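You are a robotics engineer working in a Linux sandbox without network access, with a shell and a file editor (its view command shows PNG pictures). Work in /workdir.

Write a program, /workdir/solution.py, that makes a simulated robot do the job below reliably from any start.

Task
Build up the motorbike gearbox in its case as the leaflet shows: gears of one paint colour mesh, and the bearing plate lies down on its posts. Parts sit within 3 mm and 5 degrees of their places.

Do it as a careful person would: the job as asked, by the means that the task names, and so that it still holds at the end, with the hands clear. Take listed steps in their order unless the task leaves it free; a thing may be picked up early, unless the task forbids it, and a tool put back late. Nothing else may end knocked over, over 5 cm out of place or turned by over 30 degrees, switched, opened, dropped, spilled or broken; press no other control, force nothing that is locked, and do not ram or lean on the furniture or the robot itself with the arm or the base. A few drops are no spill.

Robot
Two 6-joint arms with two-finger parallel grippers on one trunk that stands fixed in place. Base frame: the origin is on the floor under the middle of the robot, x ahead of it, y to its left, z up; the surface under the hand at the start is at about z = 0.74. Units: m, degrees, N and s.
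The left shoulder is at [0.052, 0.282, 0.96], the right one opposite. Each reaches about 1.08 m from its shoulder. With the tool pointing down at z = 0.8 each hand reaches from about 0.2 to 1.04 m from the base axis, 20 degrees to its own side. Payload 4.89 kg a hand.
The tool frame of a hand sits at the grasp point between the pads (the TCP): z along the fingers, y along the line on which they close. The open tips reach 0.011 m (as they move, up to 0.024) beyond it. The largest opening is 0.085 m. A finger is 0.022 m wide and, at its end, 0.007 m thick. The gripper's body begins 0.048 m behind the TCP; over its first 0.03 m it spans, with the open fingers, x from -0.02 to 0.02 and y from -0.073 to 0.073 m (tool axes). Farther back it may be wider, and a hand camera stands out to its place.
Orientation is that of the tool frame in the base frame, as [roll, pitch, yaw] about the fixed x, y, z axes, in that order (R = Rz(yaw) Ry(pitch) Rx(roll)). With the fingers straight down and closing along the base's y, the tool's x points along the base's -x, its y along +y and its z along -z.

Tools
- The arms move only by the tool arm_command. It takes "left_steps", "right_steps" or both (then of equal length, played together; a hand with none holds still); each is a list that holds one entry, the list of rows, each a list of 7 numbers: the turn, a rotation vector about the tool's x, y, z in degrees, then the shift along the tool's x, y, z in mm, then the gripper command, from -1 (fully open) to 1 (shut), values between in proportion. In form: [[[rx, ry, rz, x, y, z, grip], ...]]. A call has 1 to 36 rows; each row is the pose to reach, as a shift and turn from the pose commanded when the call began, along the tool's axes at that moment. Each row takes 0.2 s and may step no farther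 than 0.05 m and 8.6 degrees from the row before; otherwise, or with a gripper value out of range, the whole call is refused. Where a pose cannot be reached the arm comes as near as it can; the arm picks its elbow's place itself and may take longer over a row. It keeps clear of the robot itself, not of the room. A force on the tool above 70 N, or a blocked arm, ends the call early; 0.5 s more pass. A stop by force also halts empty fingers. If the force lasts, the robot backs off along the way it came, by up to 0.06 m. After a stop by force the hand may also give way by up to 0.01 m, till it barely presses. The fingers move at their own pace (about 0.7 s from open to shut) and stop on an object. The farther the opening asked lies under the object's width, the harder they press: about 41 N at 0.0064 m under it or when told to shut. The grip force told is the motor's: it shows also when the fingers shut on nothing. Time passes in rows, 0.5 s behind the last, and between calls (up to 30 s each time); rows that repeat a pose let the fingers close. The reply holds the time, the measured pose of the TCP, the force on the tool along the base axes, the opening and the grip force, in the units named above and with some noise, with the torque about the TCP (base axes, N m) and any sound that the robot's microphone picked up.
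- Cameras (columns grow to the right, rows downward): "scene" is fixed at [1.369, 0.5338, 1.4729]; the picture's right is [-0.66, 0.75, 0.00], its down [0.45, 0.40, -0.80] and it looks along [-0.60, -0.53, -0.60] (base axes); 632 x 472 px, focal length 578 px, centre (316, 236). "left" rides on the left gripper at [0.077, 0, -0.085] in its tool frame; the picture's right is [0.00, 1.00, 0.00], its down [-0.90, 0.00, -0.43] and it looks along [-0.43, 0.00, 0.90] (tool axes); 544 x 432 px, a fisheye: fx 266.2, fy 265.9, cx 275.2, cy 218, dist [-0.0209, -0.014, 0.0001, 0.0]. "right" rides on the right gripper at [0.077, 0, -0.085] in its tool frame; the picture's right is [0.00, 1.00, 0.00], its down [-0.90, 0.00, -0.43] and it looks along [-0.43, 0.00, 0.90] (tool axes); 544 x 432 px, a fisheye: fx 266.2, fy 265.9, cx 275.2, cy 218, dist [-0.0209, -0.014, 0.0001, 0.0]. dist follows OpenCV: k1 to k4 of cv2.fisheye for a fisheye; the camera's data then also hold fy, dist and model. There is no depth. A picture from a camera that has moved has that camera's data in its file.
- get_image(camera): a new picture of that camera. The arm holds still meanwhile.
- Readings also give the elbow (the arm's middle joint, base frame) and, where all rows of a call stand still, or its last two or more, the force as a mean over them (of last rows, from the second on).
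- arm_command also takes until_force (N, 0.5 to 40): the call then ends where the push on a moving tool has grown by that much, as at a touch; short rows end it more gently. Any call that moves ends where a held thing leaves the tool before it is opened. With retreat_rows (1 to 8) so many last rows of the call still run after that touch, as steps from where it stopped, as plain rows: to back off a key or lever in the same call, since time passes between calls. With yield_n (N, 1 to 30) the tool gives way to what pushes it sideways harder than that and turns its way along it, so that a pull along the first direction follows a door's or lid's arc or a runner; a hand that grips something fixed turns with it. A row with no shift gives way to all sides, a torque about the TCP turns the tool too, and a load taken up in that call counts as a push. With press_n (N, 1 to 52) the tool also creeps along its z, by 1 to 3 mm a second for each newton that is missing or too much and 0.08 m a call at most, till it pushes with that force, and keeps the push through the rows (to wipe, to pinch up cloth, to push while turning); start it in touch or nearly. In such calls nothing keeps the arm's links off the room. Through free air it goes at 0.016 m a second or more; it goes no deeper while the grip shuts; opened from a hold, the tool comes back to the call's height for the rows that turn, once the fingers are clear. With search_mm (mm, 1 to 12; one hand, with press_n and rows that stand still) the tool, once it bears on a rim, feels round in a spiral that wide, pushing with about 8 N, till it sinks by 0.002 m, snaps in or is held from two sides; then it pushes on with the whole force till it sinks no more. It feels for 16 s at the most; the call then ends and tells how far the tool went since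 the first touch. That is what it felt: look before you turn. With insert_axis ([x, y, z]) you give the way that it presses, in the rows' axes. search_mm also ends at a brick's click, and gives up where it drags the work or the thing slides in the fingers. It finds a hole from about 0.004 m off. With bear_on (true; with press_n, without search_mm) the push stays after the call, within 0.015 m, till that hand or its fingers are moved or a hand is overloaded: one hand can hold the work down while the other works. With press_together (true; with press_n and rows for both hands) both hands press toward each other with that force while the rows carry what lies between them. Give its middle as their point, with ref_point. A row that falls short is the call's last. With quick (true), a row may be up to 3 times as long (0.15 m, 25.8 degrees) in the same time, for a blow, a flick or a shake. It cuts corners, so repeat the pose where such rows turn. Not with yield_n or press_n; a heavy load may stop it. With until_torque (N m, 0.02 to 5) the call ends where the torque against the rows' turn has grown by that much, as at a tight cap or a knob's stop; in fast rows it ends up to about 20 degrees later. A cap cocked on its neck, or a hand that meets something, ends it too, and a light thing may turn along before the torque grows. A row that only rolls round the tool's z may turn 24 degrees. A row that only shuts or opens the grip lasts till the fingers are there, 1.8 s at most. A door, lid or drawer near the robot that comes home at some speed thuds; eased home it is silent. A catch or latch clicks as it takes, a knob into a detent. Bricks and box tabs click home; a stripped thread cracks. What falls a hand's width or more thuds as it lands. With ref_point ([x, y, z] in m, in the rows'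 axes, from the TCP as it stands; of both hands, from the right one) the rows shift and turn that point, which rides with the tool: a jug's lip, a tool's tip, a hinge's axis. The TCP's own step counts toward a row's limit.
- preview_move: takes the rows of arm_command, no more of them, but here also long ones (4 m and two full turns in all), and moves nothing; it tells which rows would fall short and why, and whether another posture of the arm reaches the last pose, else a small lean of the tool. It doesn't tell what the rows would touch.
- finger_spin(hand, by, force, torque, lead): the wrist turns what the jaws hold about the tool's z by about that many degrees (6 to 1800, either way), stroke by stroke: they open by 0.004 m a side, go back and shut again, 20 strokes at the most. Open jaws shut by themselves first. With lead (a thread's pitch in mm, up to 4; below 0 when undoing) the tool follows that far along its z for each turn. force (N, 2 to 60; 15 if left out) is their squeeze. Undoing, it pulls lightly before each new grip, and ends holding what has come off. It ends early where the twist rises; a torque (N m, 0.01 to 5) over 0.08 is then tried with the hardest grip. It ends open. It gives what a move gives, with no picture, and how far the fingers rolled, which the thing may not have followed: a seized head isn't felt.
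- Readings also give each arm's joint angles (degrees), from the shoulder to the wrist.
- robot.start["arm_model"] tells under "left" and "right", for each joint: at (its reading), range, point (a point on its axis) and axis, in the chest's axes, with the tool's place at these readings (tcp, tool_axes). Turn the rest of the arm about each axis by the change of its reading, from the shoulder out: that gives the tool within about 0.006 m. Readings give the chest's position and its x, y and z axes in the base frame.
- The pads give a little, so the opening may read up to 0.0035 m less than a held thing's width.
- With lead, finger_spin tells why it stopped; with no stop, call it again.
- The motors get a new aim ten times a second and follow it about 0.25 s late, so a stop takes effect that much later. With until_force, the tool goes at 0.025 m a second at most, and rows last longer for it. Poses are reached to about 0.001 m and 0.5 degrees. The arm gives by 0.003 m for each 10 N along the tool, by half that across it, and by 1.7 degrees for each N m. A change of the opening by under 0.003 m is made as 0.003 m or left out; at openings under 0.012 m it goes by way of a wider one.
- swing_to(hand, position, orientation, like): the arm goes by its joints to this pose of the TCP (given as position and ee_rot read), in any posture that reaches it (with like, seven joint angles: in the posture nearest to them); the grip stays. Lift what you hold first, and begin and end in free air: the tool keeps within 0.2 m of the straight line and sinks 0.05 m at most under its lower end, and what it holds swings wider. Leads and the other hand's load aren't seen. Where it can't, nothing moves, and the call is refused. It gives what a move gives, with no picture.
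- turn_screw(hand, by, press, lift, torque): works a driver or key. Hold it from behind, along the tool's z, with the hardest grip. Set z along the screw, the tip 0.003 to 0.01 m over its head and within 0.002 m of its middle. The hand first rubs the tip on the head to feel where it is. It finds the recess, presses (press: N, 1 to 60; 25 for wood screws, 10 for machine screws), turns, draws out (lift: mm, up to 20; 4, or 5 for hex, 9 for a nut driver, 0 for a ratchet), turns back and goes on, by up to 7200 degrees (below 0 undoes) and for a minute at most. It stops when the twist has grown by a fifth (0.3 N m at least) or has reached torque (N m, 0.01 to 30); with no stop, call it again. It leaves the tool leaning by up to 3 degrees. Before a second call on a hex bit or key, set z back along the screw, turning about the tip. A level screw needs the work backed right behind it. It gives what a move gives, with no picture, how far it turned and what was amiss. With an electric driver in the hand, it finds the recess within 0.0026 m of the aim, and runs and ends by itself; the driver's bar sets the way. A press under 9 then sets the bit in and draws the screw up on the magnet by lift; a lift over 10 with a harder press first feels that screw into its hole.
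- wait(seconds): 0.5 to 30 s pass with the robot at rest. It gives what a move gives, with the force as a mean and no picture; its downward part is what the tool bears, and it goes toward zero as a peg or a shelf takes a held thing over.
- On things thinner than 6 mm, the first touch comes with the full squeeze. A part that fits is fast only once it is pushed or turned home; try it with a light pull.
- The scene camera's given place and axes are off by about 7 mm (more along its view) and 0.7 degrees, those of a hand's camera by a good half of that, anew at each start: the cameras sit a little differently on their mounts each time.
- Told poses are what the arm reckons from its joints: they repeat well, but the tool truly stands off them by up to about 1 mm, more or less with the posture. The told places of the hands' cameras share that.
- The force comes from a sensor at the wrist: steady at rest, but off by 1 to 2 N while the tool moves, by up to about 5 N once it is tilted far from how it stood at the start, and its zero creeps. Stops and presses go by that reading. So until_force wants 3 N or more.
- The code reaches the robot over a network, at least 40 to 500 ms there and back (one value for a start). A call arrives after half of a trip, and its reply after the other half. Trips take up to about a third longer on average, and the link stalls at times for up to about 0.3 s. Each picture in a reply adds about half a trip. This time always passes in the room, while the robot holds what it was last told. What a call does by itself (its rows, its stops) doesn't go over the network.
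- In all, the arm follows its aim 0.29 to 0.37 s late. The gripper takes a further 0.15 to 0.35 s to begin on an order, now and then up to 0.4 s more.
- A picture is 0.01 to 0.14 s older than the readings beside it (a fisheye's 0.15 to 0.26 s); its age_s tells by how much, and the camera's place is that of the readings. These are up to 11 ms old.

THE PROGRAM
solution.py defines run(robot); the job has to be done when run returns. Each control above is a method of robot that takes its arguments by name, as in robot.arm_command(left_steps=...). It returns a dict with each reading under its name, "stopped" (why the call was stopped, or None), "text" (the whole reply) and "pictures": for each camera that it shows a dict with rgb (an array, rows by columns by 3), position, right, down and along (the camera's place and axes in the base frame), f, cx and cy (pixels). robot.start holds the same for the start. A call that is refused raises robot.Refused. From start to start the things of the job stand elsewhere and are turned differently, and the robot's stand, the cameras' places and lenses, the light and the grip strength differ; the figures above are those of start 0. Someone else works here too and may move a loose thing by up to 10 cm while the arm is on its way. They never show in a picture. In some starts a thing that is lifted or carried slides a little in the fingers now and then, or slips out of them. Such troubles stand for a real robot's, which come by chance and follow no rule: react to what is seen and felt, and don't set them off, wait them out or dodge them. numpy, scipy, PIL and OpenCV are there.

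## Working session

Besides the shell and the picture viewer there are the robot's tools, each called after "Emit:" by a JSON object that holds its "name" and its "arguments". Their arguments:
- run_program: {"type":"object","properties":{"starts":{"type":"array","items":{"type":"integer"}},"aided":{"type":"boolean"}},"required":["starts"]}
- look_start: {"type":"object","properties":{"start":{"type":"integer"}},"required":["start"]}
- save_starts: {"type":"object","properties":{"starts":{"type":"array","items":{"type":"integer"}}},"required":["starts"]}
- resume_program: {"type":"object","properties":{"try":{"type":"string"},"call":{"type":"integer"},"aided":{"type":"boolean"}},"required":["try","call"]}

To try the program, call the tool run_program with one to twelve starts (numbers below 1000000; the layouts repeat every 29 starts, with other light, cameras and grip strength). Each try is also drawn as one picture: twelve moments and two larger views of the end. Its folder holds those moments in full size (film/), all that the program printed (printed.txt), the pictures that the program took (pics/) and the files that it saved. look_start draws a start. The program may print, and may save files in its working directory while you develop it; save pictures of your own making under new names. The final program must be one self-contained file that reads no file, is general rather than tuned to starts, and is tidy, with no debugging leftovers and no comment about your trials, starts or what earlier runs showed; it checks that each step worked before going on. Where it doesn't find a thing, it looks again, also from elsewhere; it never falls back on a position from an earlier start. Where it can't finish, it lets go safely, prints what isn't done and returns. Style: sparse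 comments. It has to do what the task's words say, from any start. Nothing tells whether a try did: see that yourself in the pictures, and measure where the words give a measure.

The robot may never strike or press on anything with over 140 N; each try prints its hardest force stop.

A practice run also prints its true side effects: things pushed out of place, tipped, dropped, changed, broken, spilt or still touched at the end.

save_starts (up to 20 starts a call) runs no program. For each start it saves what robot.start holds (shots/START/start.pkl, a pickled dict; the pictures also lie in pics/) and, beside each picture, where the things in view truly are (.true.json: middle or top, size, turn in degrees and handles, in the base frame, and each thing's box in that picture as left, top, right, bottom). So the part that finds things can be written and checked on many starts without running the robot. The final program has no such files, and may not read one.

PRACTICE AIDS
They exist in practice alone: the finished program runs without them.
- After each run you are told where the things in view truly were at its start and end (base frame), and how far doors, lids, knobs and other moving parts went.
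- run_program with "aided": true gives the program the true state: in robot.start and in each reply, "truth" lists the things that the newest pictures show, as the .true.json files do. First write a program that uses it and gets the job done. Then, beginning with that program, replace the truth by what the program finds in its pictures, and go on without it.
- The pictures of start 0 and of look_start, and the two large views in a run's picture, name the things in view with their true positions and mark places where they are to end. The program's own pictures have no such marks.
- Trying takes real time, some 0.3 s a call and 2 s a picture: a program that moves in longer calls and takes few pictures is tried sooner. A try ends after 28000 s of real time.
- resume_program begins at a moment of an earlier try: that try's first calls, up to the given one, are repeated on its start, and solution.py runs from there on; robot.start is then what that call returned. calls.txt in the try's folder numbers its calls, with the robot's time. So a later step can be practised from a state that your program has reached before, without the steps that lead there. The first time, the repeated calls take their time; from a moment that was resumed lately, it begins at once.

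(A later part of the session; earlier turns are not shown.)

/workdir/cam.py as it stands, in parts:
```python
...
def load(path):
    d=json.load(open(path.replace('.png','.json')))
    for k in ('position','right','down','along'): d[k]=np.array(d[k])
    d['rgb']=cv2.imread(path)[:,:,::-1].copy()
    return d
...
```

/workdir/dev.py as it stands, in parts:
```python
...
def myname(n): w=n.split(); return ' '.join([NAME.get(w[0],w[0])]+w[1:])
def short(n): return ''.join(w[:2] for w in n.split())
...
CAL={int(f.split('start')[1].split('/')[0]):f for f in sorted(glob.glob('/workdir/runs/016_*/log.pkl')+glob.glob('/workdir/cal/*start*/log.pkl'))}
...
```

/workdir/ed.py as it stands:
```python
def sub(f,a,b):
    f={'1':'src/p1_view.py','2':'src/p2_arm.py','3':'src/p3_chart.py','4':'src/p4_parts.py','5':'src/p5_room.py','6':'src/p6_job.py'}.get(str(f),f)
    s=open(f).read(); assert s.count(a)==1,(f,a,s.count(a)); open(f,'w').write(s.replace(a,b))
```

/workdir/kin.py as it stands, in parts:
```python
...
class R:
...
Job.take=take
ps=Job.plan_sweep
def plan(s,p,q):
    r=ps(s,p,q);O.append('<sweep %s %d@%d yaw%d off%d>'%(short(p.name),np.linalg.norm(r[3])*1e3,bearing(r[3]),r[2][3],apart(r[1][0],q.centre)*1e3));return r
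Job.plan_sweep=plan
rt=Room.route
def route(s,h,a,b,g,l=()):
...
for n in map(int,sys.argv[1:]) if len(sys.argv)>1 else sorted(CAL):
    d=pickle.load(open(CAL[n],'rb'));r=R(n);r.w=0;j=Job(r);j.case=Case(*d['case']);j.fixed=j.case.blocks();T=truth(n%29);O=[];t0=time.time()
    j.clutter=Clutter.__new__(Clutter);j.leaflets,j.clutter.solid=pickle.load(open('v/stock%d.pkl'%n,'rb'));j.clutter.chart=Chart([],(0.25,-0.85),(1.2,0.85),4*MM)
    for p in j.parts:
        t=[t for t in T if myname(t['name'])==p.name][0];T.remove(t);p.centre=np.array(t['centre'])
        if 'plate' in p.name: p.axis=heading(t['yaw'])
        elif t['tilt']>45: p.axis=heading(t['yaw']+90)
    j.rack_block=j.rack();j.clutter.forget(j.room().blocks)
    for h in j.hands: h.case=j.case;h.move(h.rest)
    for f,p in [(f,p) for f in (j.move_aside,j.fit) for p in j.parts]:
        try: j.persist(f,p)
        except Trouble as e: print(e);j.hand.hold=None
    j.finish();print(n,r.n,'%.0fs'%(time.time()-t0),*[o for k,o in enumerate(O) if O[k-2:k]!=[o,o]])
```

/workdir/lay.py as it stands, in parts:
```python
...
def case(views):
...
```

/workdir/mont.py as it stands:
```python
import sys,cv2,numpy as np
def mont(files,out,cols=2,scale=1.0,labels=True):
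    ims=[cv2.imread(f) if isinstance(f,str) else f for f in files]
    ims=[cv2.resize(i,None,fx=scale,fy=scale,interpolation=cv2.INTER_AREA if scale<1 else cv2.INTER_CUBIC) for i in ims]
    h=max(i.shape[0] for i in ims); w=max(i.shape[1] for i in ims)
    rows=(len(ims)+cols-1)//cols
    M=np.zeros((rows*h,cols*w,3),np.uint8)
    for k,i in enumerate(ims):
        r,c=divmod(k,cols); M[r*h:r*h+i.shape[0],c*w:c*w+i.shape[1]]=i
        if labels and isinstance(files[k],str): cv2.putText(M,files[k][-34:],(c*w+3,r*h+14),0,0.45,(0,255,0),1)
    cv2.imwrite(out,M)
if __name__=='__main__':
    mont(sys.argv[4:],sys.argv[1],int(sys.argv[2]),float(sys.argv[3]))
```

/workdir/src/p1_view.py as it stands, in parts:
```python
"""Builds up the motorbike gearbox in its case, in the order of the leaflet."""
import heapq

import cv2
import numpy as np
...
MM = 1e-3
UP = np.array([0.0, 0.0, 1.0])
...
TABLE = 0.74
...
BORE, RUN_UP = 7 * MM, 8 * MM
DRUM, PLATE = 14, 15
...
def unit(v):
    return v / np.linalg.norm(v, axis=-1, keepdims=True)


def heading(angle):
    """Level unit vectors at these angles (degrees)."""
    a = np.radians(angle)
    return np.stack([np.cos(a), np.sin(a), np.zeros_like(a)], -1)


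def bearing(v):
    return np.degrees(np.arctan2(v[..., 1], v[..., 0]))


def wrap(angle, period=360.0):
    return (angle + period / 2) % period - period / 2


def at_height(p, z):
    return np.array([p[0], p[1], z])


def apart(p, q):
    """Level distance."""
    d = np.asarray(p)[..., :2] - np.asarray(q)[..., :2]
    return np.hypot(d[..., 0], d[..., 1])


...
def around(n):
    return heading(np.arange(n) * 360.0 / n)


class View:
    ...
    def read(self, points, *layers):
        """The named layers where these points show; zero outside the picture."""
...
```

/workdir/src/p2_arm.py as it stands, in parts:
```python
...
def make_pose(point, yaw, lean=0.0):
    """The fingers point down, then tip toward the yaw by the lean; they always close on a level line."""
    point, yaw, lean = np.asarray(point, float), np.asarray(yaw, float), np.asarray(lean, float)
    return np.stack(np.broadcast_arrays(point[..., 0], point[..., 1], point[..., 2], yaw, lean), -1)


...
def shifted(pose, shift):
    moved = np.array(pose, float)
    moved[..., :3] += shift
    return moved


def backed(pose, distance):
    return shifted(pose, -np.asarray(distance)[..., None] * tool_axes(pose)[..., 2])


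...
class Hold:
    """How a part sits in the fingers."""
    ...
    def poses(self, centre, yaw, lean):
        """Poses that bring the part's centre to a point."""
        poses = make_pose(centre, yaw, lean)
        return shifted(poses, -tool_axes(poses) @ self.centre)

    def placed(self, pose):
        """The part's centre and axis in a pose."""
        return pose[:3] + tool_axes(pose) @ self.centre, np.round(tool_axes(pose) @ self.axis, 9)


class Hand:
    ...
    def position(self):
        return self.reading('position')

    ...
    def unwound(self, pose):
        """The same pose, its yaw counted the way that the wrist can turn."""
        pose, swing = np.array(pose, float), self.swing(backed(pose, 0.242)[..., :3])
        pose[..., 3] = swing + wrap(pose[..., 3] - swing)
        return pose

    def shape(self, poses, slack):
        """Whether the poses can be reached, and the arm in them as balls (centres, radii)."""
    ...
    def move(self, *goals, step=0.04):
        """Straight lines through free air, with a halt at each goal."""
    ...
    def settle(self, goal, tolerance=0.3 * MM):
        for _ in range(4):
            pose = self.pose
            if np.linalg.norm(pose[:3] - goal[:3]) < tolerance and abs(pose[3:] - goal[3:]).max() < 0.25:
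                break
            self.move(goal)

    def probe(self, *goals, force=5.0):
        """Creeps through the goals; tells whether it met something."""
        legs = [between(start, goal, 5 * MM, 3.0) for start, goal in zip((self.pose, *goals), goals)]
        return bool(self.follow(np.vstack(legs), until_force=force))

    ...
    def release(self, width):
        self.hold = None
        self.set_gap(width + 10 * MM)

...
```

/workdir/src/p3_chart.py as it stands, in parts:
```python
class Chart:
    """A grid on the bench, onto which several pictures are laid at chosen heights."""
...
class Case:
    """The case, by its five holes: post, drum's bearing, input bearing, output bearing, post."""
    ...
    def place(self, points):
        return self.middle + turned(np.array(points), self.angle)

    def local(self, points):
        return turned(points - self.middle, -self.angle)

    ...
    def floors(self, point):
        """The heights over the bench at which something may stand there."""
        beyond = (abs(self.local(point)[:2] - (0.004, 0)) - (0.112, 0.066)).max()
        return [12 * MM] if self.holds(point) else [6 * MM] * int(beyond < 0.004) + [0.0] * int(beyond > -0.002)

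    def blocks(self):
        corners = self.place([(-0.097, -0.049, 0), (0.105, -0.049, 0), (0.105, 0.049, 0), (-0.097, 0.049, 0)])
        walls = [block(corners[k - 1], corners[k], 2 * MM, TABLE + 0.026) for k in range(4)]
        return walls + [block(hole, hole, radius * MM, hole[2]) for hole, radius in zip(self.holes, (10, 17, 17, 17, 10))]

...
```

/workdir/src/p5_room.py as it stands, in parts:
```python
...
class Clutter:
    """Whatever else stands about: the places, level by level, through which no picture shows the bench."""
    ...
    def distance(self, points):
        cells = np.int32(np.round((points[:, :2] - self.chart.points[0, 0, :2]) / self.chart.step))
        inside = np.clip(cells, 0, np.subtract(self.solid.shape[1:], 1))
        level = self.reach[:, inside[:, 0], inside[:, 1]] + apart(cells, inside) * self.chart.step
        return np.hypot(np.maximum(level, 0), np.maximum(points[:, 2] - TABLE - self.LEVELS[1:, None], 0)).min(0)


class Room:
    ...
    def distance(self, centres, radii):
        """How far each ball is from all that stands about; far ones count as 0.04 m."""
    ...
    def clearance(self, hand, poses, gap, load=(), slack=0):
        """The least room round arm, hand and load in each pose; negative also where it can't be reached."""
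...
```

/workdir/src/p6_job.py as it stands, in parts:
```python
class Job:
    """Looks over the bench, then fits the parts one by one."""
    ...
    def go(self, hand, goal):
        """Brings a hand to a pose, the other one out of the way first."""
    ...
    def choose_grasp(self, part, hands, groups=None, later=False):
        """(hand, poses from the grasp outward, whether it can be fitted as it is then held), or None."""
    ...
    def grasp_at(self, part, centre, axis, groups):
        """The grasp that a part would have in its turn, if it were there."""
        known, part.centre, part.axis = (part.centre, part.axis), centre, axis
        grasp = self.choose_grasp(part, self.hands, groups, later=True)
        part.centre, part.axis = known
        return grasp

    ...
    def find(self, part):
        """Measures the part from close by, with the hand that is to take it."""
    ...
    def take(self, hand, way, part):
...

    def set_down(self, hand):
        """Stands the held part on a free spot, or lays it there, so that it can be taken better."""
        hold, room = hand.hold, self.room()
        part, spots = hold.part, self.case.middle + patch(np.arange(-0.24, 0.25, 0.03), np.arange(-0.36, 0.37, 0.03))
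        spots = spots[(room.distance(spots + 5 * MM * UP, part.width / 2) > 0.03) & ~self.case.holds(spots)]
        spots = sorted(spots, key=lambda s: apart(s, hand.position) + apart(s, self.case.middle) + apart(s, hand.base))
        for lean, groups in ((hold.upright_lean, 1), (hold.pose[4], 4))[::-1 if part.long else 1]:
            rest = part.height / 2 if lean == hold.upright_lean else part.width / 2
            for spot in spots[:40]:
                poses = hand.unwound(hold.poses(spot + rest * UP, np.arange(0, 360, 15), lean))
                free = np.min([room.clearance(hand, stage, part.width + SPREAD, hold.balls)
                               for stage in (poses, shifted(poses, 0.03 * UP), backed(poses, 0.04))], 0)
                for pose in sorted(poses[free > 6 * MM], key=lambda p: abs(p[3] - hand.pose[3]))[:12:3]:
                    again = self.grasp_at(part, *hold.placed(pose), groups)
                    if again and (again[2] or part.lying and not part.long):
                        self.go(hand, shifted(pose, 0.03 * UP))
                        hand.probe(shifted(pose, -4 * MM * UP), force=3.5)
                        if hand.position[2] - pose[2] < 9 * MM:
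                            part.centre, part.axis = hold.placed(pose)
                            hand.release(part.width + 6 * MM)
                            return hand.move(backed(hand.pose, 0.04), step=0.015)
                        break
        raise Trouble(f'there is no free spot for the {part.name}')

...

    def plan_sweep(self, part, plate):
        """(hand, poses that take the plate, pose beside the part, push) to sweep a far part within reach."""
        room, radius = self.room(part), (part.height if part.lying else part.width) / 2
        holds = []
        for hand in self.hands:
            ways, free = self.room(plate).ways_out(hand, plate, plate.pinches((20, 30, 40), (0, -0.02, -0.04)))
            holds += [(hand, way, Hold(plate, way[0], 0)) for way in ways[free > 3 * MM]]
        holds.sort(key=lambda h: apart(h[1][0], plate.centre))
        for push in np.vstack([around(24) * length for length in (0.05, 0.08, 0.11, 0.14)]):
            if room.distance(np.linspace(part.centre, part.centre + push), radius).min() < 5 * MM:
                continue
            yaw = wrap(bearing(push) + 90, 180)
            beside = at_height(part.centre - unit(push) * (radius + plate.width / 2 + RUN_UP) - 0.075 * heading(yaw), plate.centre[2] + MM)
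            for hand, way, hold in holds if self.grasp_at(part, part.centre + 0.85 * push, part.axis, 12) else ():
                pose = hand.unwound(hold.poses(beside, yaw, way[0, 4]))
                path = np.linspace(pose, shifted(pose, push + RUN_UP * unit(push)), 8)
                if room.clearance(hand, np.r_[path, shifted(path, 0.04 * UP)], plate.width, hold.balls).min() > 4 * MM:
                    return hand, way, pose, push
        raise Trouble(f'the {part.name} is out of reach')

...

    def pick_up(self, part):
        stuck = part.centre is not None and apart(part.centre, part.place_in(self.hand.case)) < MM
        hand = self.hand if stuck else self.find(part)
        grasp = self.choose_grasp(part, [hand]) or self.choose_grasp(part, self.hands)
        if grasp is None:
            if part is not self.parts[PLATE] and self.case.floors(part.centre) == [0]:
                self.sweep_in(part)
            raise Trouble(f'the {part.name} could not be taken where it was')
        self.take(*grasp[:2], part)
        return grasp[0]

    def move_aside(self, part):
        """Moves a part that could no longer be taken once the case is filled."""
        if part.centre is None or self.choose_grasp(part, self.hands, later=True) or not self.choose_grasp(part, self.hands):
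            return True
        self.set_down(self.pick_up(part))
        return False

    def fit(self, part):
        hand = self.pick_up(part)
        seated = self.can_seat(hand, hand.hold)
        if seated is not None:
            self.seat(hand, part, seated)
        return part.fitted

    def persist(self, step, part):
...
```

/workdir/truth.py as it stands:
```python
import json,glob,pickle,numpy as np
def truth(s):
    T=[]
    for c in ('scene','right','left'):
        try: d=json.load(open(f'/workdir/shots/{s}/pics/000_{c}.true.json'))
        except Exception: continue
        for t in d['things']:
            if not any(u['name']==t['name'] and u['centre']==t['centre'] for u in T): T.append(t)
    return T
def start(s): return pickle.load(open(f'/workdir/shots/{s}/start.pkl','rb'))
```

```bash
cd /workdir && python3 - <<'E'
from ed import sub
s=open('src/p6_job.py').read();a=s.index('    def plan_sweep(self');b=s.index('    def pick_up(self')
s=s[:a]+'''    def plan_sweep(self, part, holds):
        """(hand, hold, pose beside the part, stroke) with which a slanting rod pushes a far part within reach."""
        room, radius = self.room(part), (part.height if part.lying else part.width) / 2
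        for push in np.vstack([around(36) * length for length in (0.05, 0.07, 0.09, 0.12, 0.15)]):
            if room.distance(np.linspace(part.centre, part.centre + push), radius).min() < 5 * MM:
                continue
            yaw, stroke = wrap(bearing(push) + 90, 180), push + RUN_UP * unit(push)
            foot = at_height(part.centre - unit(push) * (radius + 5.5 * MM + RUN_UP) + 4 * MM * heading(yaw), TABLE + 6 * MM)
            for (hand, hold), tilt in itertools.product(holds, (55, 50, 45, 40)):
                centre = backed(make_pose(foot, yaw, tilt), hold.part.height / 2)[:3]
                pose = hand.unwound(hold.poses(centre, yaw, hold.upright_lean + tilt))
                path = np.linspace(pose, shifted(pose, stroke), 8)
                free = room.clearance(hand, np.r_[path, shifted(path, 0.04 * UP)], hold.part.width, hold.balls).min()
                if free > 5 * MM:
                    if self.grasp_at(part, part.centre + 0.8 * push, part.axis, 12):
                        return hand, hold, pose, stroke
                    break
        return None

    def sweep_in(self, part):
        """Pushes a part that is out of reach along the bench with a shaft or the drum; tells whether it could."""
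        rods = [rod for rod in (*self.parts[:2], self.parts[DRUM]) if not rod.fitted and rod.centre is not None and rod is not part]
        grasps = {(hand, rod): self.choose_grasp(rod, [hand]) for rod in rods for hand in self.hands}
        plan = self.plan_sweep(part, [(hand, Hold(rod, grasp[1][0], 0)) for (hand, rod), grasp in grasps.items() if grasp])
        if plan:
            hand, hold, pose, stroke = plan
            grasp, lifted, clear = grasps[hand, hold.part][1]
            self.take(hand, (grasp, lifted, clear), hold.part)
            self.go(hand, shifted(pose, 0.04 * UP))
            hand.probe(pose)
            hand.probe(shifted(hand.pose, stroke), force=10)
            part.centre = part.centre + stroke - RUN_UP * unit(stroke)
            beside = shifted(hand.pose, -RUN_UP * unit(stroke))
            hand.move(beside, shifted(beside, 0.04 * UP), step=0.015)
            self.put(hand, grasp)
        return bool(plan)

'''+s[b:]
s=s.replace('''                        self.go(hand, shifted(pose, 0.03 * UP))
                        hand.probe(shifted(pose, -4 * MM * UP), force=3.5)
                        if hand.position[2] - pose[2] < 9 * MM:
                            part.centre, part.axis = hold.placed(pose)
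                            hand.release(part.width + 6 * MM)
                            return hand.move(backed(hand.pose, 0.04), step=0.015)
                        break
''','''                        if self.put(hand, pose):
                            return
                        break
''').replace('''    def set_down(self, hand):''','''    def put(self, hand, pose):
        """Lowers the held part to this pose and lets go, if it gets there."""
        hold, part = hand.hold, hand.hold.part
        self.go(hand, shifted(pose, 0.03 * UP))
        hand.settle(shifted(pose, 0.03 * UP), 0.5 * MM)
        hand.probe(shifted(pose, -4 * MM * UP), force=3.5)
        if hand.position[2] - pose[2] > 9 * MM:
            return False
        part.centre, part.axis = hold.placed(pose)
        hand.release(part.width + 6 * MM)
        hand.move(backed(hand.pose, part.height - part.bite + 0.02), step=0.015)
        return True

    def set_down(self, hand):''')
a=s.index('    def move_aside(self');b=s.index('    def fit(self')
s=s[:a]+'''    def move_aside(self, part):
        """Moves a part that could not be taken in its turn; tells whether there is no more to do."""
        if part.centre is None or self.choose_grasp(part, self.hands, 12, later=True):
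            return True
        self.find(part)
        if self.choose_grasp(part, self.hands, 12, later=True):
            return True
        grasp = self.choose_grasp(part, self.hands, 12)
        if grasp is None:
            return not self.sweep_in(part)
        self.take(*grasp[:2], part)
        return False

'''+s[b:]
open('src/p6_job.py','w').write(s)
sub(6,'''            if part is not self.parts[PLATE] and self.case.floors(part.centre) == [0]:
                self.sweep_in(part)
''','''            self.sweep_in(part)
''')
sub(1,"import heapq\n","import heapq\nimport itertools\n")
s=open('kin.py').read();a=s.index('ps=Job.plan');b=s.index('rt=Room')
s=s[:a]+'''ps=Job.plan_sweep
def plan(s,p,q):
    r=ps(s,p,q);O.append('<sweep %s %d@%d yaw%d lean%d>'%(short(p.name),np.linalg.norm(r[3])*1e3,bearing(r[3]),r[2][3],r[2][4]) if r else '<NO SWEEP %s>'%short(p.name));return r
Job.plan_sweep=plan
'''+s[b:]
a=s.index("    d=pickle.load(open(CAL[n]");b=s.index("    for p in j.parts:\n        t=")
s=s[:a]+'''    r=R(n);r.w=0;j=Job(r);T=truth(n%29);O=[];t0=time.time();j.case,j.leaflets=layout(n);j.fixed=j.case.blocks()
    j.clutter=Clutter.__new__(Clutter);j.clutter.chart=ch=Chart([],(0.25,-0.85),(1.2,0.85),4*MM);m=n if n in CAL else 18;S=pickle.load(open('v/stock%d.pkl'%m,'rb'))[1]
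    loc=j.case.local(ch.points);c=np.clip(np.int32(np.round((layout(m)[0].place(loc)[...,:2]-(.25,-.85))/.004)),0,np.subtract(S.shape[1:],1))
    j.clutter.solid=S[:,c[...,0],c[...,1]]&((loc[...,0]<-.3)&(loc[...,1]<.18)&(loc[...,1]>-.25)|(m==n))
'''+s[b:]
s=s.replace("T.remove(t);p.centre","T.remove(t);p.centre").replace("t=[t for t in T if myname(t['name'])==p.name][0]","t=[t for t in T if myname(t['name'])==p.name]\n        if not t: p.skip=1;continue\n        t=t[0]").replace("for p in j.parts]:","for p in j.parts if not hasattr(p,'skip')]:")
s=s.replace("*[o for k,o in enumerate(O) if O[k-2:k]!=[o,o]]","*[o for k,o in enumerate(O) if O[k-2:k]!=[o,o] and (o[-1] not in 'lr' or o[:4] in ('sedr','bepl','insh','oush'))]")
open('kin.py','w').write(s)
E
cat >> dev.py <<'E'
def layout(n):
    G=sorted(f for f in glob.glob('/workdir/runs/*_start*/dbg.txt') if int(f.split('start')[1].split('/')[0])%29==n)
    if n in CAL: d=pickle.load(open(CAL[n],'rb'));return Case(*d['case']),pickle.load(open('/workdir/v/stock%d.pkl'%n,'rb'))[0]
    SV=pickle.load(open('/workdir/sv.pkl','rb'))
    if n in SV: return Case(*SV[n][1]),SV[n][2]
    B,C=pickle.load(open('/workdir/lay.pkl','rb'))[n];near=n in (0,2,3,5,6,7,10,11,12,16,18,20,21,22,23,25,27,28)
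    c=Case(C[0][0],wrap(C[0][1]-90,180)+(90 if near else -90));b=min(B,key=lambda b:apart(b[0],c.place((0,.2,0))))
    b=np.r_[b[0],b[1]] if apart(b[0],c.place((0,.2,0)))<.12 else np.r_[c.place((0,.2,0))[:2],c.angle-90]
    return c,[b,np.r_[c.place((-.586,.192,0))[:2],c.angle-90],np.r_[c.place((.733,-.017,0))[:2],c.angle+90]]
E
(python3 kin.py $(seq 0 2 28) | uniq -c > v/k0.txt) & python3 kin.py $(seq 1 2 28) | uniq -c > v/k1.txt; wait; cat v/k0.txt v/k1.txt | cut -c6-
```

```text
 1 0 319 7s insh:l oush:l whouge:r+10 reinge:r-10 reinge:l-5 blinge:l+5 sedr:l bepl:l
 1 2 309 5s insh:r oush:r whinge:r+10 yeouge:r-5 sedr:r+10 bepl:l bepl:r
 1 4 290 3s insh:r oush:r sedr:l sedr:r+50 bepl:r
 1 6 293 4s insh:l oush:l whinge:r+20 blouge:r+35 sedr:r bepl:r
 1 8 287 3s insh:l oush:l sedr:r sedr:r-55 bepl:r
 1 1 275 2s insh:r oush:r sedr:r bepl:r
 1 3 333 7s insh:l oush:l whinge:r+15 yeinge:r+5 blinge:r+30 thco:l+30 cado:r+10 sedr:r bepl:lTraceback (most recent call last):
  File "/workdir/kin.py", line 47, in <module>
    try: j.persist(f,p)
         ~~~~~~~~~^^^^^
  File "/workdir/src/p6_job.py", line 373, in persist
    if step(part):
       ~~~~^^^^^^
  File "/workdir/src/p6_job.py", line 356, in move_aside
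    return not self.sweep_in(part)
               ~~~~~~~~~~~~~^^^^^^
  File "/workdir/src/p6_job.py", line 327, in sweep_in
    self.take(hand, (grasp, lifted, clear), hold.part)
    ~~~~~~~~~^^^^^^^^^^^^^^^^^^^^^^^^^^^^^^^^^^^^^^^^^
  File "/workdir/kin.py", line 20, in take
    s.robot.w=p.width;tk(s,h,w,p);O.append('%s:%s%s'%(short(p.name),h.name[0],'%+d'%w[0,4] if w[0,4] else ''))
                                                                                              ~^^^^^
TypeError: tuple indices must be integers or slices, not tuple
Traceback (most recent call last):
  File "/workdir/kin.py", line 47, in <module>
    try: j.persist(f,p)
         ~~~~~~~~~^^^^^
  File "/workdir/src/p6_job.py", line 373, in persist
    if step(part):
       ~~~~^^^^^^
  File "/workdir/src/p6_job.py", line 356, in move_aside
    return not self.sweep_in(part)
               ~~~~~~~~~~~~~^^^^^^
  File "/workdir/src/p6_job.py", line 327, in sweep_in
    self.take(hand, (grasp, lifted, clear), hold.part)
    ~~~~~~~~~^^^^^^^^^^^^^^^^^^^^^^^^^^^^^^^^^^^^^^^^^
  File "/workdir/kin.py", line 20, in take
    s.robot.w=p.width;tk(s,h,w,p);O.append('%s:%s%s'%(short(p.name),h.name[0],'%+d'%w[0,4] if w[0,4] else ''))
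                                                                                              ~^^^^^
TypeError: tuple indices must be integers or slices, not tuple
```

```bash
cd /workdir && cat mk.sh && wc -l src/*.py
```

```text
cd /workdir; cat src/p*.py $1 > solution.py; python3 -m py_compile solution.py; rm -rf __pycache__/solution*
  179 src/p1_view.py
  215 src/p2_arm.py
  222 src/p3_chart.py
  327 src/p4_parts.py
  134 src/p5_room.py
  406 src/p6_job.py
   13 src/x_arm.py
    8 src/x_cal.py
   50 src/x_dbg.py
   15 src/x_survey.py
 1569 total
```

```bash
cd /workdir && cat src/p1_view.py src/p2_arm.py
```

```text
"""Builds up the motorbike gearbox in its case, in the order of the leaflet."""
import heapq
import itertools

import cv2
import numpy as np
from scipy import ndimage
from scipy.optimize import least_squares, minimize
from scipy.spatial.transform import Rotation

MM = 1e-3
UP = np.array([0.0, 0.0, 1.0])
HANDS = ('left', 'right')
TABLE = 0.74
OPEN, SPREAD, TIPS, PALM = 0.085, 0.012, 0.0243, 0.0455
CAMERA = np.array([0.077, 0.0, -0.085])
TRIES = ((0, 0), (2, 0), (-2, 0), (0, 1.5), (0, -1.5), (4, 0), (-4, 0), (6, 0), (-6, 0))

HOLE_ROW = np.array([-84.0, -52.0, -6.0, 35.0, 84.0]) * MM
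HOLE_TOP = np.array([96.0, 31.5, 31.5, 31.5, 96.0]) * MM
HOLE_RADIUS = np.array([5.0, 6.0, 6.0, 6.0, 5.0]) * MM
BORE, RUN_UP = 7 * MM, 8 * MM
DRUM, PLATE = 14, 15
SURVEY = ((0.38, 0.22, 0, 0), (0.62, 0.08, 0, 0), (0.84, 0.14, 0, 10), (0.8, 0.36, -150, 0), (0.55, 0.45, -90, 0))
SHAFT_TOP, OVER = TABLE + 0.11, TABLE + 0.152
LEAFLET_HALF, LEAFLET_TOP, LEAFLET_HEEL = 0.21, np.array([-0.15, 0.0, 0.264]), np.array([-0.195, 0.0, 0.0])


def unit(v):
    return v / np.linalg.norm(v, axis=-1, keepdims=True)


def heading(angle):
    """Level unit vectors at these angles (degrees)."""
    a = np.radians(angle)
    return np.stack([np.cos(a), np.sin(a), np.zeros_like(a)], -1)


def bearing(v):
    return np.degrees(np.arctan2(v[..., 1], v[..., 0]))


def wrap(angle, period=360.0):
    return (angle + period / 2) % period - period / 2


def at_height(p, z):
    return np.array([p[0], p[1], z])


def apart(p, q):
    """Level distance."""
    d = np.asarray(p)[..., :2] - np.asarray(q)[..., :2]
    return np.hypot(d[..., 0], d[..., 1])


def ramp(x, low, high):
    return np.clip((x - low) / (high - low), 0, 1)


def around(n):
    return heading(np.arange(n) * 360.0 / n)


class View:
    """A picture with its camera, and its colours measured against those of the bench."""

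    def __init__(self, picture, tint=None):
        self.picture = picture
        self.fisheye = picture.get('model') == 'fisheye'
        self.focal = np.array([picture['f'], picture.get('fy', picture['f'])])
        self.middle = np.array([picture['cx'], picture['cy']])
        u, _, v = np.linalg.svd(np.array([picture[k] for k in ('right', 'down', 'along')]).T)
        self.told_axes, self.told_place = u @ v, np.array(picture['position'], float)
        self.remount(np.zeros(6))

        rgb = np.asarray(picture['rgb'], np.float32)
        self.grey, (self.r, self.g, self.b) = rgb.mean(2), cv2.split(rgb)
        self.clear = self.free_of_fingers(rgb.shape[:2])
        log = np.log(cv2.GaussianBlur(rgb, (0, 0), 0.7) + 4)
        red, blue, light = log[..., 0] - log[..., 1], log[..., 2] - log[..., 1], log.mean(2)
        lit = (self.clear > 0) & (light > np.percentile(light, 90) - 0.8)
        self.tint, level = self.bench_colour(red[lit], blue[lit], light[lit], tint)
        red, blue, self.light = red - self.tint[0] + 0.14, blue - self.tint[1] - 0.26, light - level
        off = np.hypot((red - 0.135) / 0.075, (blue + 0.255) / 0.135)
        self.bench = ramp(off, 1.35, 0.85) * ramp(self.light, -1.25, -0.9)
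        self.plain = ramp(np.hypot(red / 0.09, (blue + 0.01) / 0.13), 1.4, 0.8)
        self.paper = self.plain * ramp(self.light, -0.9, -0.4)
        self.green = ramp(red, -0.06, -0.16) * ramp(blue, 0.12, 0.02)
        self.yellow = ramp(blue, -0.42, -0.62) * ramp(abs(red - 0.2), 0.25, 0.15)
        self.red = ramp(red, 0.3, 0.7) * ramp(blue, -0.4, -0.2)
        self.blue = ramp(blue - red, 0.3, 0.7)
        self.steel = np.maximum(ramp(blue - red, -0.28, -0.13), ramp(self.light, -0.65, -1.1))
        self.steel *= np.maximum(ramp(red, -0.1, -0.04), ramp(red + blue, -0.16, -0.06)) * (1 - self.blue)

    @staticmethod
    def bench_colour(red, blue, light, tint):
        """The bench is the warmest of the colours that fill much of the picture."""
        if tint is None:
            count, rs, bs = np.histogram2d(red, blue, (60, 60), ((-0.2, 0.4), (-0.8, 0.4)))
            count = ndimage.gaussian_filter(count, 1.5)
            peaks = np.argwhere((count == ndimage.maximum_filter(count, 7)) & (count > 0.15 * count.max()))
            tint = max(((rs[i], bs[j]) for i, j in peaks), key=lambda t: t[0] - t[1])
        level = np.median(light)
        for _ in range(2):
            near = (abs(red - tint[0]) < 0.06) & (abs(blue - tint[1]) < 0.11)
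            if near.sum() > 2000:
                tint, level = (np.median(red[near]), np.median(blue[near])), np.median(light[near])
        return (float(tint[0]), float(tint[1])), float(level)

    def free_of_fingers(self, shape):
        mask = np.ones(shape, np.float32)
        if self.fisheye:
            mask[:] = 0
            cv2.circle(mask, (shape[1] // 2, shape[0] // 2), 262, 1.0, -1)
            half = np.array([(0, 432), (-272, 432), (-272, 330), (-205, 305), (-155, 298), (-118, 244),
                             (-74, 244), (-68, 290), (-76, 345), (-60, 356), (0, 356)])
            for side in (1, -1):
                cv2.fillPoly(mask, [np.int32(half * (side, 1) + (shape[1] // 2, 0))], 0.0)
        return mask

    def remount(self, mount):
        """mount: the camera's shift (mm) and turn (degrees) from where it is told to be."""
        self.place = self.told_place + self.told_axes @ mount[:3] * MM
        self.axes = self.told_axes @ Rotation.from_rotvec(mount[3:], degrees=True).as_matrix()
        return self

    def bend(self, angle):
        k, a = self.picture['dist'], angle * angle
        return 1 + a * (k[0] + a * (k[1] + a * (k[2] + a * k[3])))

    def pixel(self, points):
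        q = (np.asarray(points) - self.place) @ self.axes
        if self.fisheye:
            r = np.hypot(q[..., 0], q[..., 1]) + 1e-12
            angle = np.minimum(np.arctan2(r, q[..., 2]), 1.5)
            scale = angle * self.bend(angle) / r
        else:
            scale = 1 / np.maximum(q[..., 2], 1e-3)
        return q[..., :2] * scale[..., None] * self.focal + self.middle

    def ray(self, pixels):
        q = (np.asarray(pixels, float) - self.middle) / self.focal
        r = np.hypot(q[..., 0], q[..., 1]) + 1e-12
        angle = np.arctan(r)
        if self.fisheye:
            for _ in range(8):
                angle = r / self.bend(angle)
        d = np.concatenate([q * (np.sin(angle) / r)[..., None], np.cos(angle)[..., None]], -1)
        return d @ self.axes.T

    def onto(self, pixels, z):
        d = self.ray(pixels)
        return self.place + d * ((z - self.place[2]) / d[..., 2])[..., None]

    def read(self, points, *layers):
        """The named layers where these points show; zero outside the picture."""
        uv = self.pixel(points).astype(np.float32)
        shape, count = uv.shape[:-1], uv.size // 2
        uv = np.resize(uv, (count // 1000 + 1, 1000, 2))
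        values = [cv2.remap(np.asarray(getattr(self, name), np.float32), uv, None, cv2.INTER_LINEAR)
                  .ravel()[:count].reshape(shape) for name in layers]
        return values[0] if len(values) == 1 else values

    def colour(self, points):
        return np.stack(self.read(points, 'r', 'g', 'b'), -1)

    def grain(self, point):
        """The width of a pixel at a point."""
        return np.linalg.norm(point - self.place) / self.focal[0]

    def mask_leaflets(self, stands):
        ends = LEAFLET_HALF * heading([90, 90, -90, -90, 90])
        for stand in stands:
            for depth in (LEAFLET_TOP, LEAFLET_HEEL):
                corners = turned(ends + np.outer([0, 1, 1, 0, 0], depth), stand[2]) + at_height(stand, TABLE)
                rim = np.linspace(corners[:-1], corners[1:], 30, axis=1).reshape(-1, 3)
                cv2.fillPoly(self.clear, [np.int32(self.pixel(rim))], 0.0)
        return self


class Trouble(Exception):
    pass


class Slipped(Trouble):
    pass


class Missing(Trouble):
    pass


def make_pose(point, yaw, lean=0.0):
    """The fingers point down, then tip toward the yaw by the lean; they always close on a level line."""
    point, yaw, lean = np.asarray(point, float), np.asarray(yaw, float), np.asarray(lean, float)
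    return np.stack(np.broadcast_arrays(point[..., 0], point[..., 1], point[..., 2], yaw, lean), -1)


def tool_axes(pose):
    lean = np.radians(pose[..., 4:5])
    y = heading(pose[..., 3] + 90)
    z = heading(pose[..., 3]) * np.sin(lean) - UP * np.cos(lean)
    return np.stack([np.cross(y, z), y, z], -1)


def shifted(pose, shift):
    moved = np.array(pose, float)
    moved[..., :3] += shift
    return moved


def backed(pose, distance):
    return shifted(pose, -np.asarray(distance)[..., None] * tool_axes(pose)[..., 2])


def between(start, goal, step, turn):
    change = goal - start
    count = int(max(np.linalg.norm(change[:3]) / step, np.hypot(*change[3:]) / turn)) + 1
    return start + change * np.arange(1, count + 1)[:, None] / count


def tip_reach(gap):
    """How far the finger tips reach beyond the TCP at this opening."""
    return np.sqrt(0.0572 ** 2 - ((gap - 0.012) / 2) ** 2) - 0.033


def hand_balls(gap):
    """The gripper as balls (x, y, z, radius) in the tool frame; the first 24 are the pads."""
    half, tip = gap / 2 / MM, tip_reach(gap) / MM
    pairs = [(x, half + 6, tip - z, 6) for x in (-6, 0, 6) for z in (5, 14, 23, 32)]
    pairs += [(x, half + y, tip - z, 11) for x in (-8, 8) for y, z in ((13, 44), (21, 58), (20, 74))]
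    pairs += [(x, 47 + half * 0.28, z, 15) for x in (-6, 6) for z in (-62, -82)]
    pairs += [(0, 16, -68, 21), (0, 22, -96, 26), (54, 8, -112, 16), (83, 9, -100, 22), (-42, 9, -102, 20)]
    return np.array([(x, side * y, z, r) for x, y, z, r in pairs for side in (1, -1)]) * MM


def pinch(point, yaw, lean, gap, aside):
    """Poses that bring the edge of the finger tips to a point, so far aside from that edge's middle."""
    poses = make_pose(point, yaw, lean)
    return shifted(backed(poses, tip_reach(gap)), -tool_axes(poses)[..., 0] * np.asarray(aside)[..., None])


class Hold:
    """How a part sits in the fingers."""

    def __init__(self, part, pose, gap):
        axes, balls = tool_axes(pose), part.balls()
        if not part.long and part.axis @ axes[:, 2] > 0:
            part.axis = -part.axis
        self.part, self.pose, self.gap, self.angle = part, pose, gap, bearing(part.axis)
        self.centre = (part.centre - pose[:3]) @ axes * (1, 0, 1)
        self.axis = unit(part.axis @ axes * (1, 0, 1))
        self.balls = np.c_[(balls[:, :3] - pose[:3]) @ axes, balls[:, 3]]
        self.upright_lean = pose[4] + 90 * np.sign(part.axis @ heading(pose[3])) * part.lying

    def poses(self, centre, yaw, lean):
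        """Poses that bring the part's centre to a point."""
        poses = make_pose(centre, yaw, lean)
        return shifted(poses, -tool_axes(poses) @ self.centre)

    def placed(self, pose):
        """The part's centre and axis in a pose."""
        return pose[:3] + tool_axes(pose) @ self.centre, np.round(tool_axes(pose) @ self.axis, 9)


class Hand:
    """One arm: its readings, its shape in a given pose, and its plain moves."""

    def __init__(self, robot, name, readings):
        self.robot, self.name, self.readings = robot, name, readings
        self.side = 1 if name == 'left' else -1
        self.base = np.add(readings['chest position'], robot.start['arm_model'][name]['point'][0])
        self.rest = make_pose((0.42, 0.56 * self.side, TABLE + 0.4), 0)
        self.grip, self.hold = -1.0, None
        self.mount, self.tint, self.case = np.zeros(6), None, None

    def reading(self, key):
        return np.array(self.readings[f'{self.name}_{key}'], float)

    @property
    def position(self):
        return self.reading('position')

    @property
    def axes(self):
        return Rotation.from_euler('xyz', self.reading('ee_rot'), degrees=True).as_matrix()

    @property
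    def gap(self):
        return float(self.reading('finger_gap'))

    @property
    def pose(self):
        _, y, z = self.axes.T
        yaw = bearing(y) - 90
        return self.unwound(make_pose(self.position, yaw, np.degrees(np.arctan2(z @ heading(yaw), -z[2]))))

    def swing(self, wrist):
        """The bearing of the plane in which the arm folds."""
        offset = np.arcsin(0.134 / np.maximum(apart(wrist, self.base), 0.135))
        return bearing(wrist - self.base) + self.side * np.degrees(offset)

    def unwound(self, pose):
        """The same pose, its yaw counted the way that the wrist can turn."""
        pose, swing = np.array(pose, float), self.swing(backed(pose, 0.242)[..., :3])
        pose[..., 3] = swing + wrap(pose[..., 3] - swing)
        return pose

    def shape(self, poses, slack):
        """Whether the poses can be reached, and the arm in them as balls (centres, radii)."""
        x, _, z = np.moveaxis(tool_axes(poses), -1, 0)
        wrist = poses[:, :3] - 0.242 * z
        swing = self.swing(wrist)
        out, across = heading(swing), heading(swing + 90)
        inward, link = -self.side * across, unit(np.cross(z, across))
        knuckle = wrist - 0.1 * link - 0.134 * inward
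        ahead, above = ((knuckle - self.base) * out).sum(1), knuckle[:, 2] - self.base[2]
        span = np.hypot(ahead, above)
        rise = np.arctan2(above, ahead) + np.arccos(np.minimum((0.425 ** 2 + span ** 2 - 0.392 ** 2) / (0.85 * span), 1))
        elbow = self.base + 0.425 * (out * np.cos(rise)[:, None] + UP * np.sin(rise)[:, None])
        roll = np.degrees(np.arctan2((np.cross(link, x) * z).sum(1), -(x * link).sum(1)))
        roll = wrap(roll - poses[:, 3] + swing) + poses[:, 3] - swing
        tilt = np.degrees(np.arctan2((z * out).sum(1), -z[:, 2]))
        reached = ((span < 0.812 + 0.003 * slack) & (span > 0.22) & (abs(roll) < 166 + 3 * slack)
                   & (abs((z * across).sum(1)) < 0.93) & (tilt > -55) & (wrist[:, 0] > 0.26)
                   & (np.minimum(wrist[:, 1] * self.side, poses[:, 1] * self.side) > -0.34))
        balls = [(self.base + (elbow - self.base) * t + 0.138 * inward, 0.075) for t in np.linspace(0.45, 1, 10)]
        balls += [(elbow + t * inward, 0.08) for t in (0.02, 0.06, 0.1, 0.14)]
        balls += [(elbow + (knuckle - elbow) * t + 0.007 * inward, 0.07) for t in np.linspace(0.1, 1, 12)]
        balls += [(knuckle + t * inward, 0.053) for t in (0.06, 0.1, 0.134)] + [(wrist - 0.05 * link, 0.053)]
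        balls += [(wrist + t * z, radius) for t, radius in ((-0.015, 0.053), (0.02, 0.053), (0.06, 0.045), (0.1, 0.041))]
        return reached, np.stack([p for p, _ in balls], 1), np.array([r for _, r in balls])

    def send(self, rows, **options):
        reply = self.robot.arm_command(**{f'{self.name}_steps': [rows]}, **options)
        self.readings.update(reply)
        if self.hold and abs(self.gap - self.hold.gap) > 3 * MM:
            part, self.hold = self.hold.part, None
            part.last_seen = self.position
            raise Slipped(f'the {part.name} slipped out of the fingers')
        return reply['stopped']

    def follow(self, poses, **options):
        """Runs through poses that lie a row apart; tells why it was stopped, if it was."""
        for first in range(0, len(poses), 22):
            part, axes = np.array(poses[first:first + 22]), self.axes
            turns = Rotation.from_matrix(axes.T @ tool_axes(part)).as_rotvec(degrees=True)
            shifts = (part[:, :3] - self.position) @ axes / MM
            stopped = self.send(np.c_[turns, shifts, np.full(len(part), self.grip)].tolist(), **options)
            if stopped:
                return stopped
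        return None

    def move(self, *goals, step=0.04):
        """Straight lines through free air, with a halt at each goal."""
        poses, start = [], self.pose
        for goal in goals:
            poses += [*between(start, goal, step, 7.0), goal, goal]
            start = goal
        stopped = self.follow(poses[:-1])
        if stopped or np.linalg.norm(self.position - start[:3]) > 0.008:
            raise Trouble(f'the {self.name} arm fell short of its aim ({stopped or "out of reach"})')

    def settle(self, goal, tolerance=0.3 * MM):
        for _ in range(4):
            pose = self.pose
            if np.linalg.norm(pose[:3] - goal[:3]) < tolerance and abs(pose[3:] - goal[3:]).max() < 0.25:
                break
            self.move(goal)

    def probe(self, *goals, force=5.0):
        """Creeps through the goals; tells whether it met something."""
        legs = [between(start, goal, 5 * MM, 3.0) for start, goal in zip((self.pose, *goals), goals)]
        return bool(self.follow(np.vstack(legs), until_force=force))

    def press(self, force, rows, **options):
        """Pushes along the fingers, eases off, and tells the pose that it came to."""
        self.send([[0.0] * 6 + [self.grip]] * rows, press_n=force, **options)
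        pose = self.pose
        self.send([[0.0] * 5 + [-0.3 * force, self.grip]] * 2)
        return pose

    def release(self, width):
        self.hold = None
        self.set_gap(width + 10 * MM)

    def set_gap(self, gap):
        self.grip = float(np.clip(1 - gap / 0.0425, -1, 1))
        self.send([[0.0] * 6 + [self.grip]])

    def look(self):
        view = View(self.robot.get_image(camera=self.name)['pictures'][self.name], self.tint)
        return view.remount(self.mount)
```

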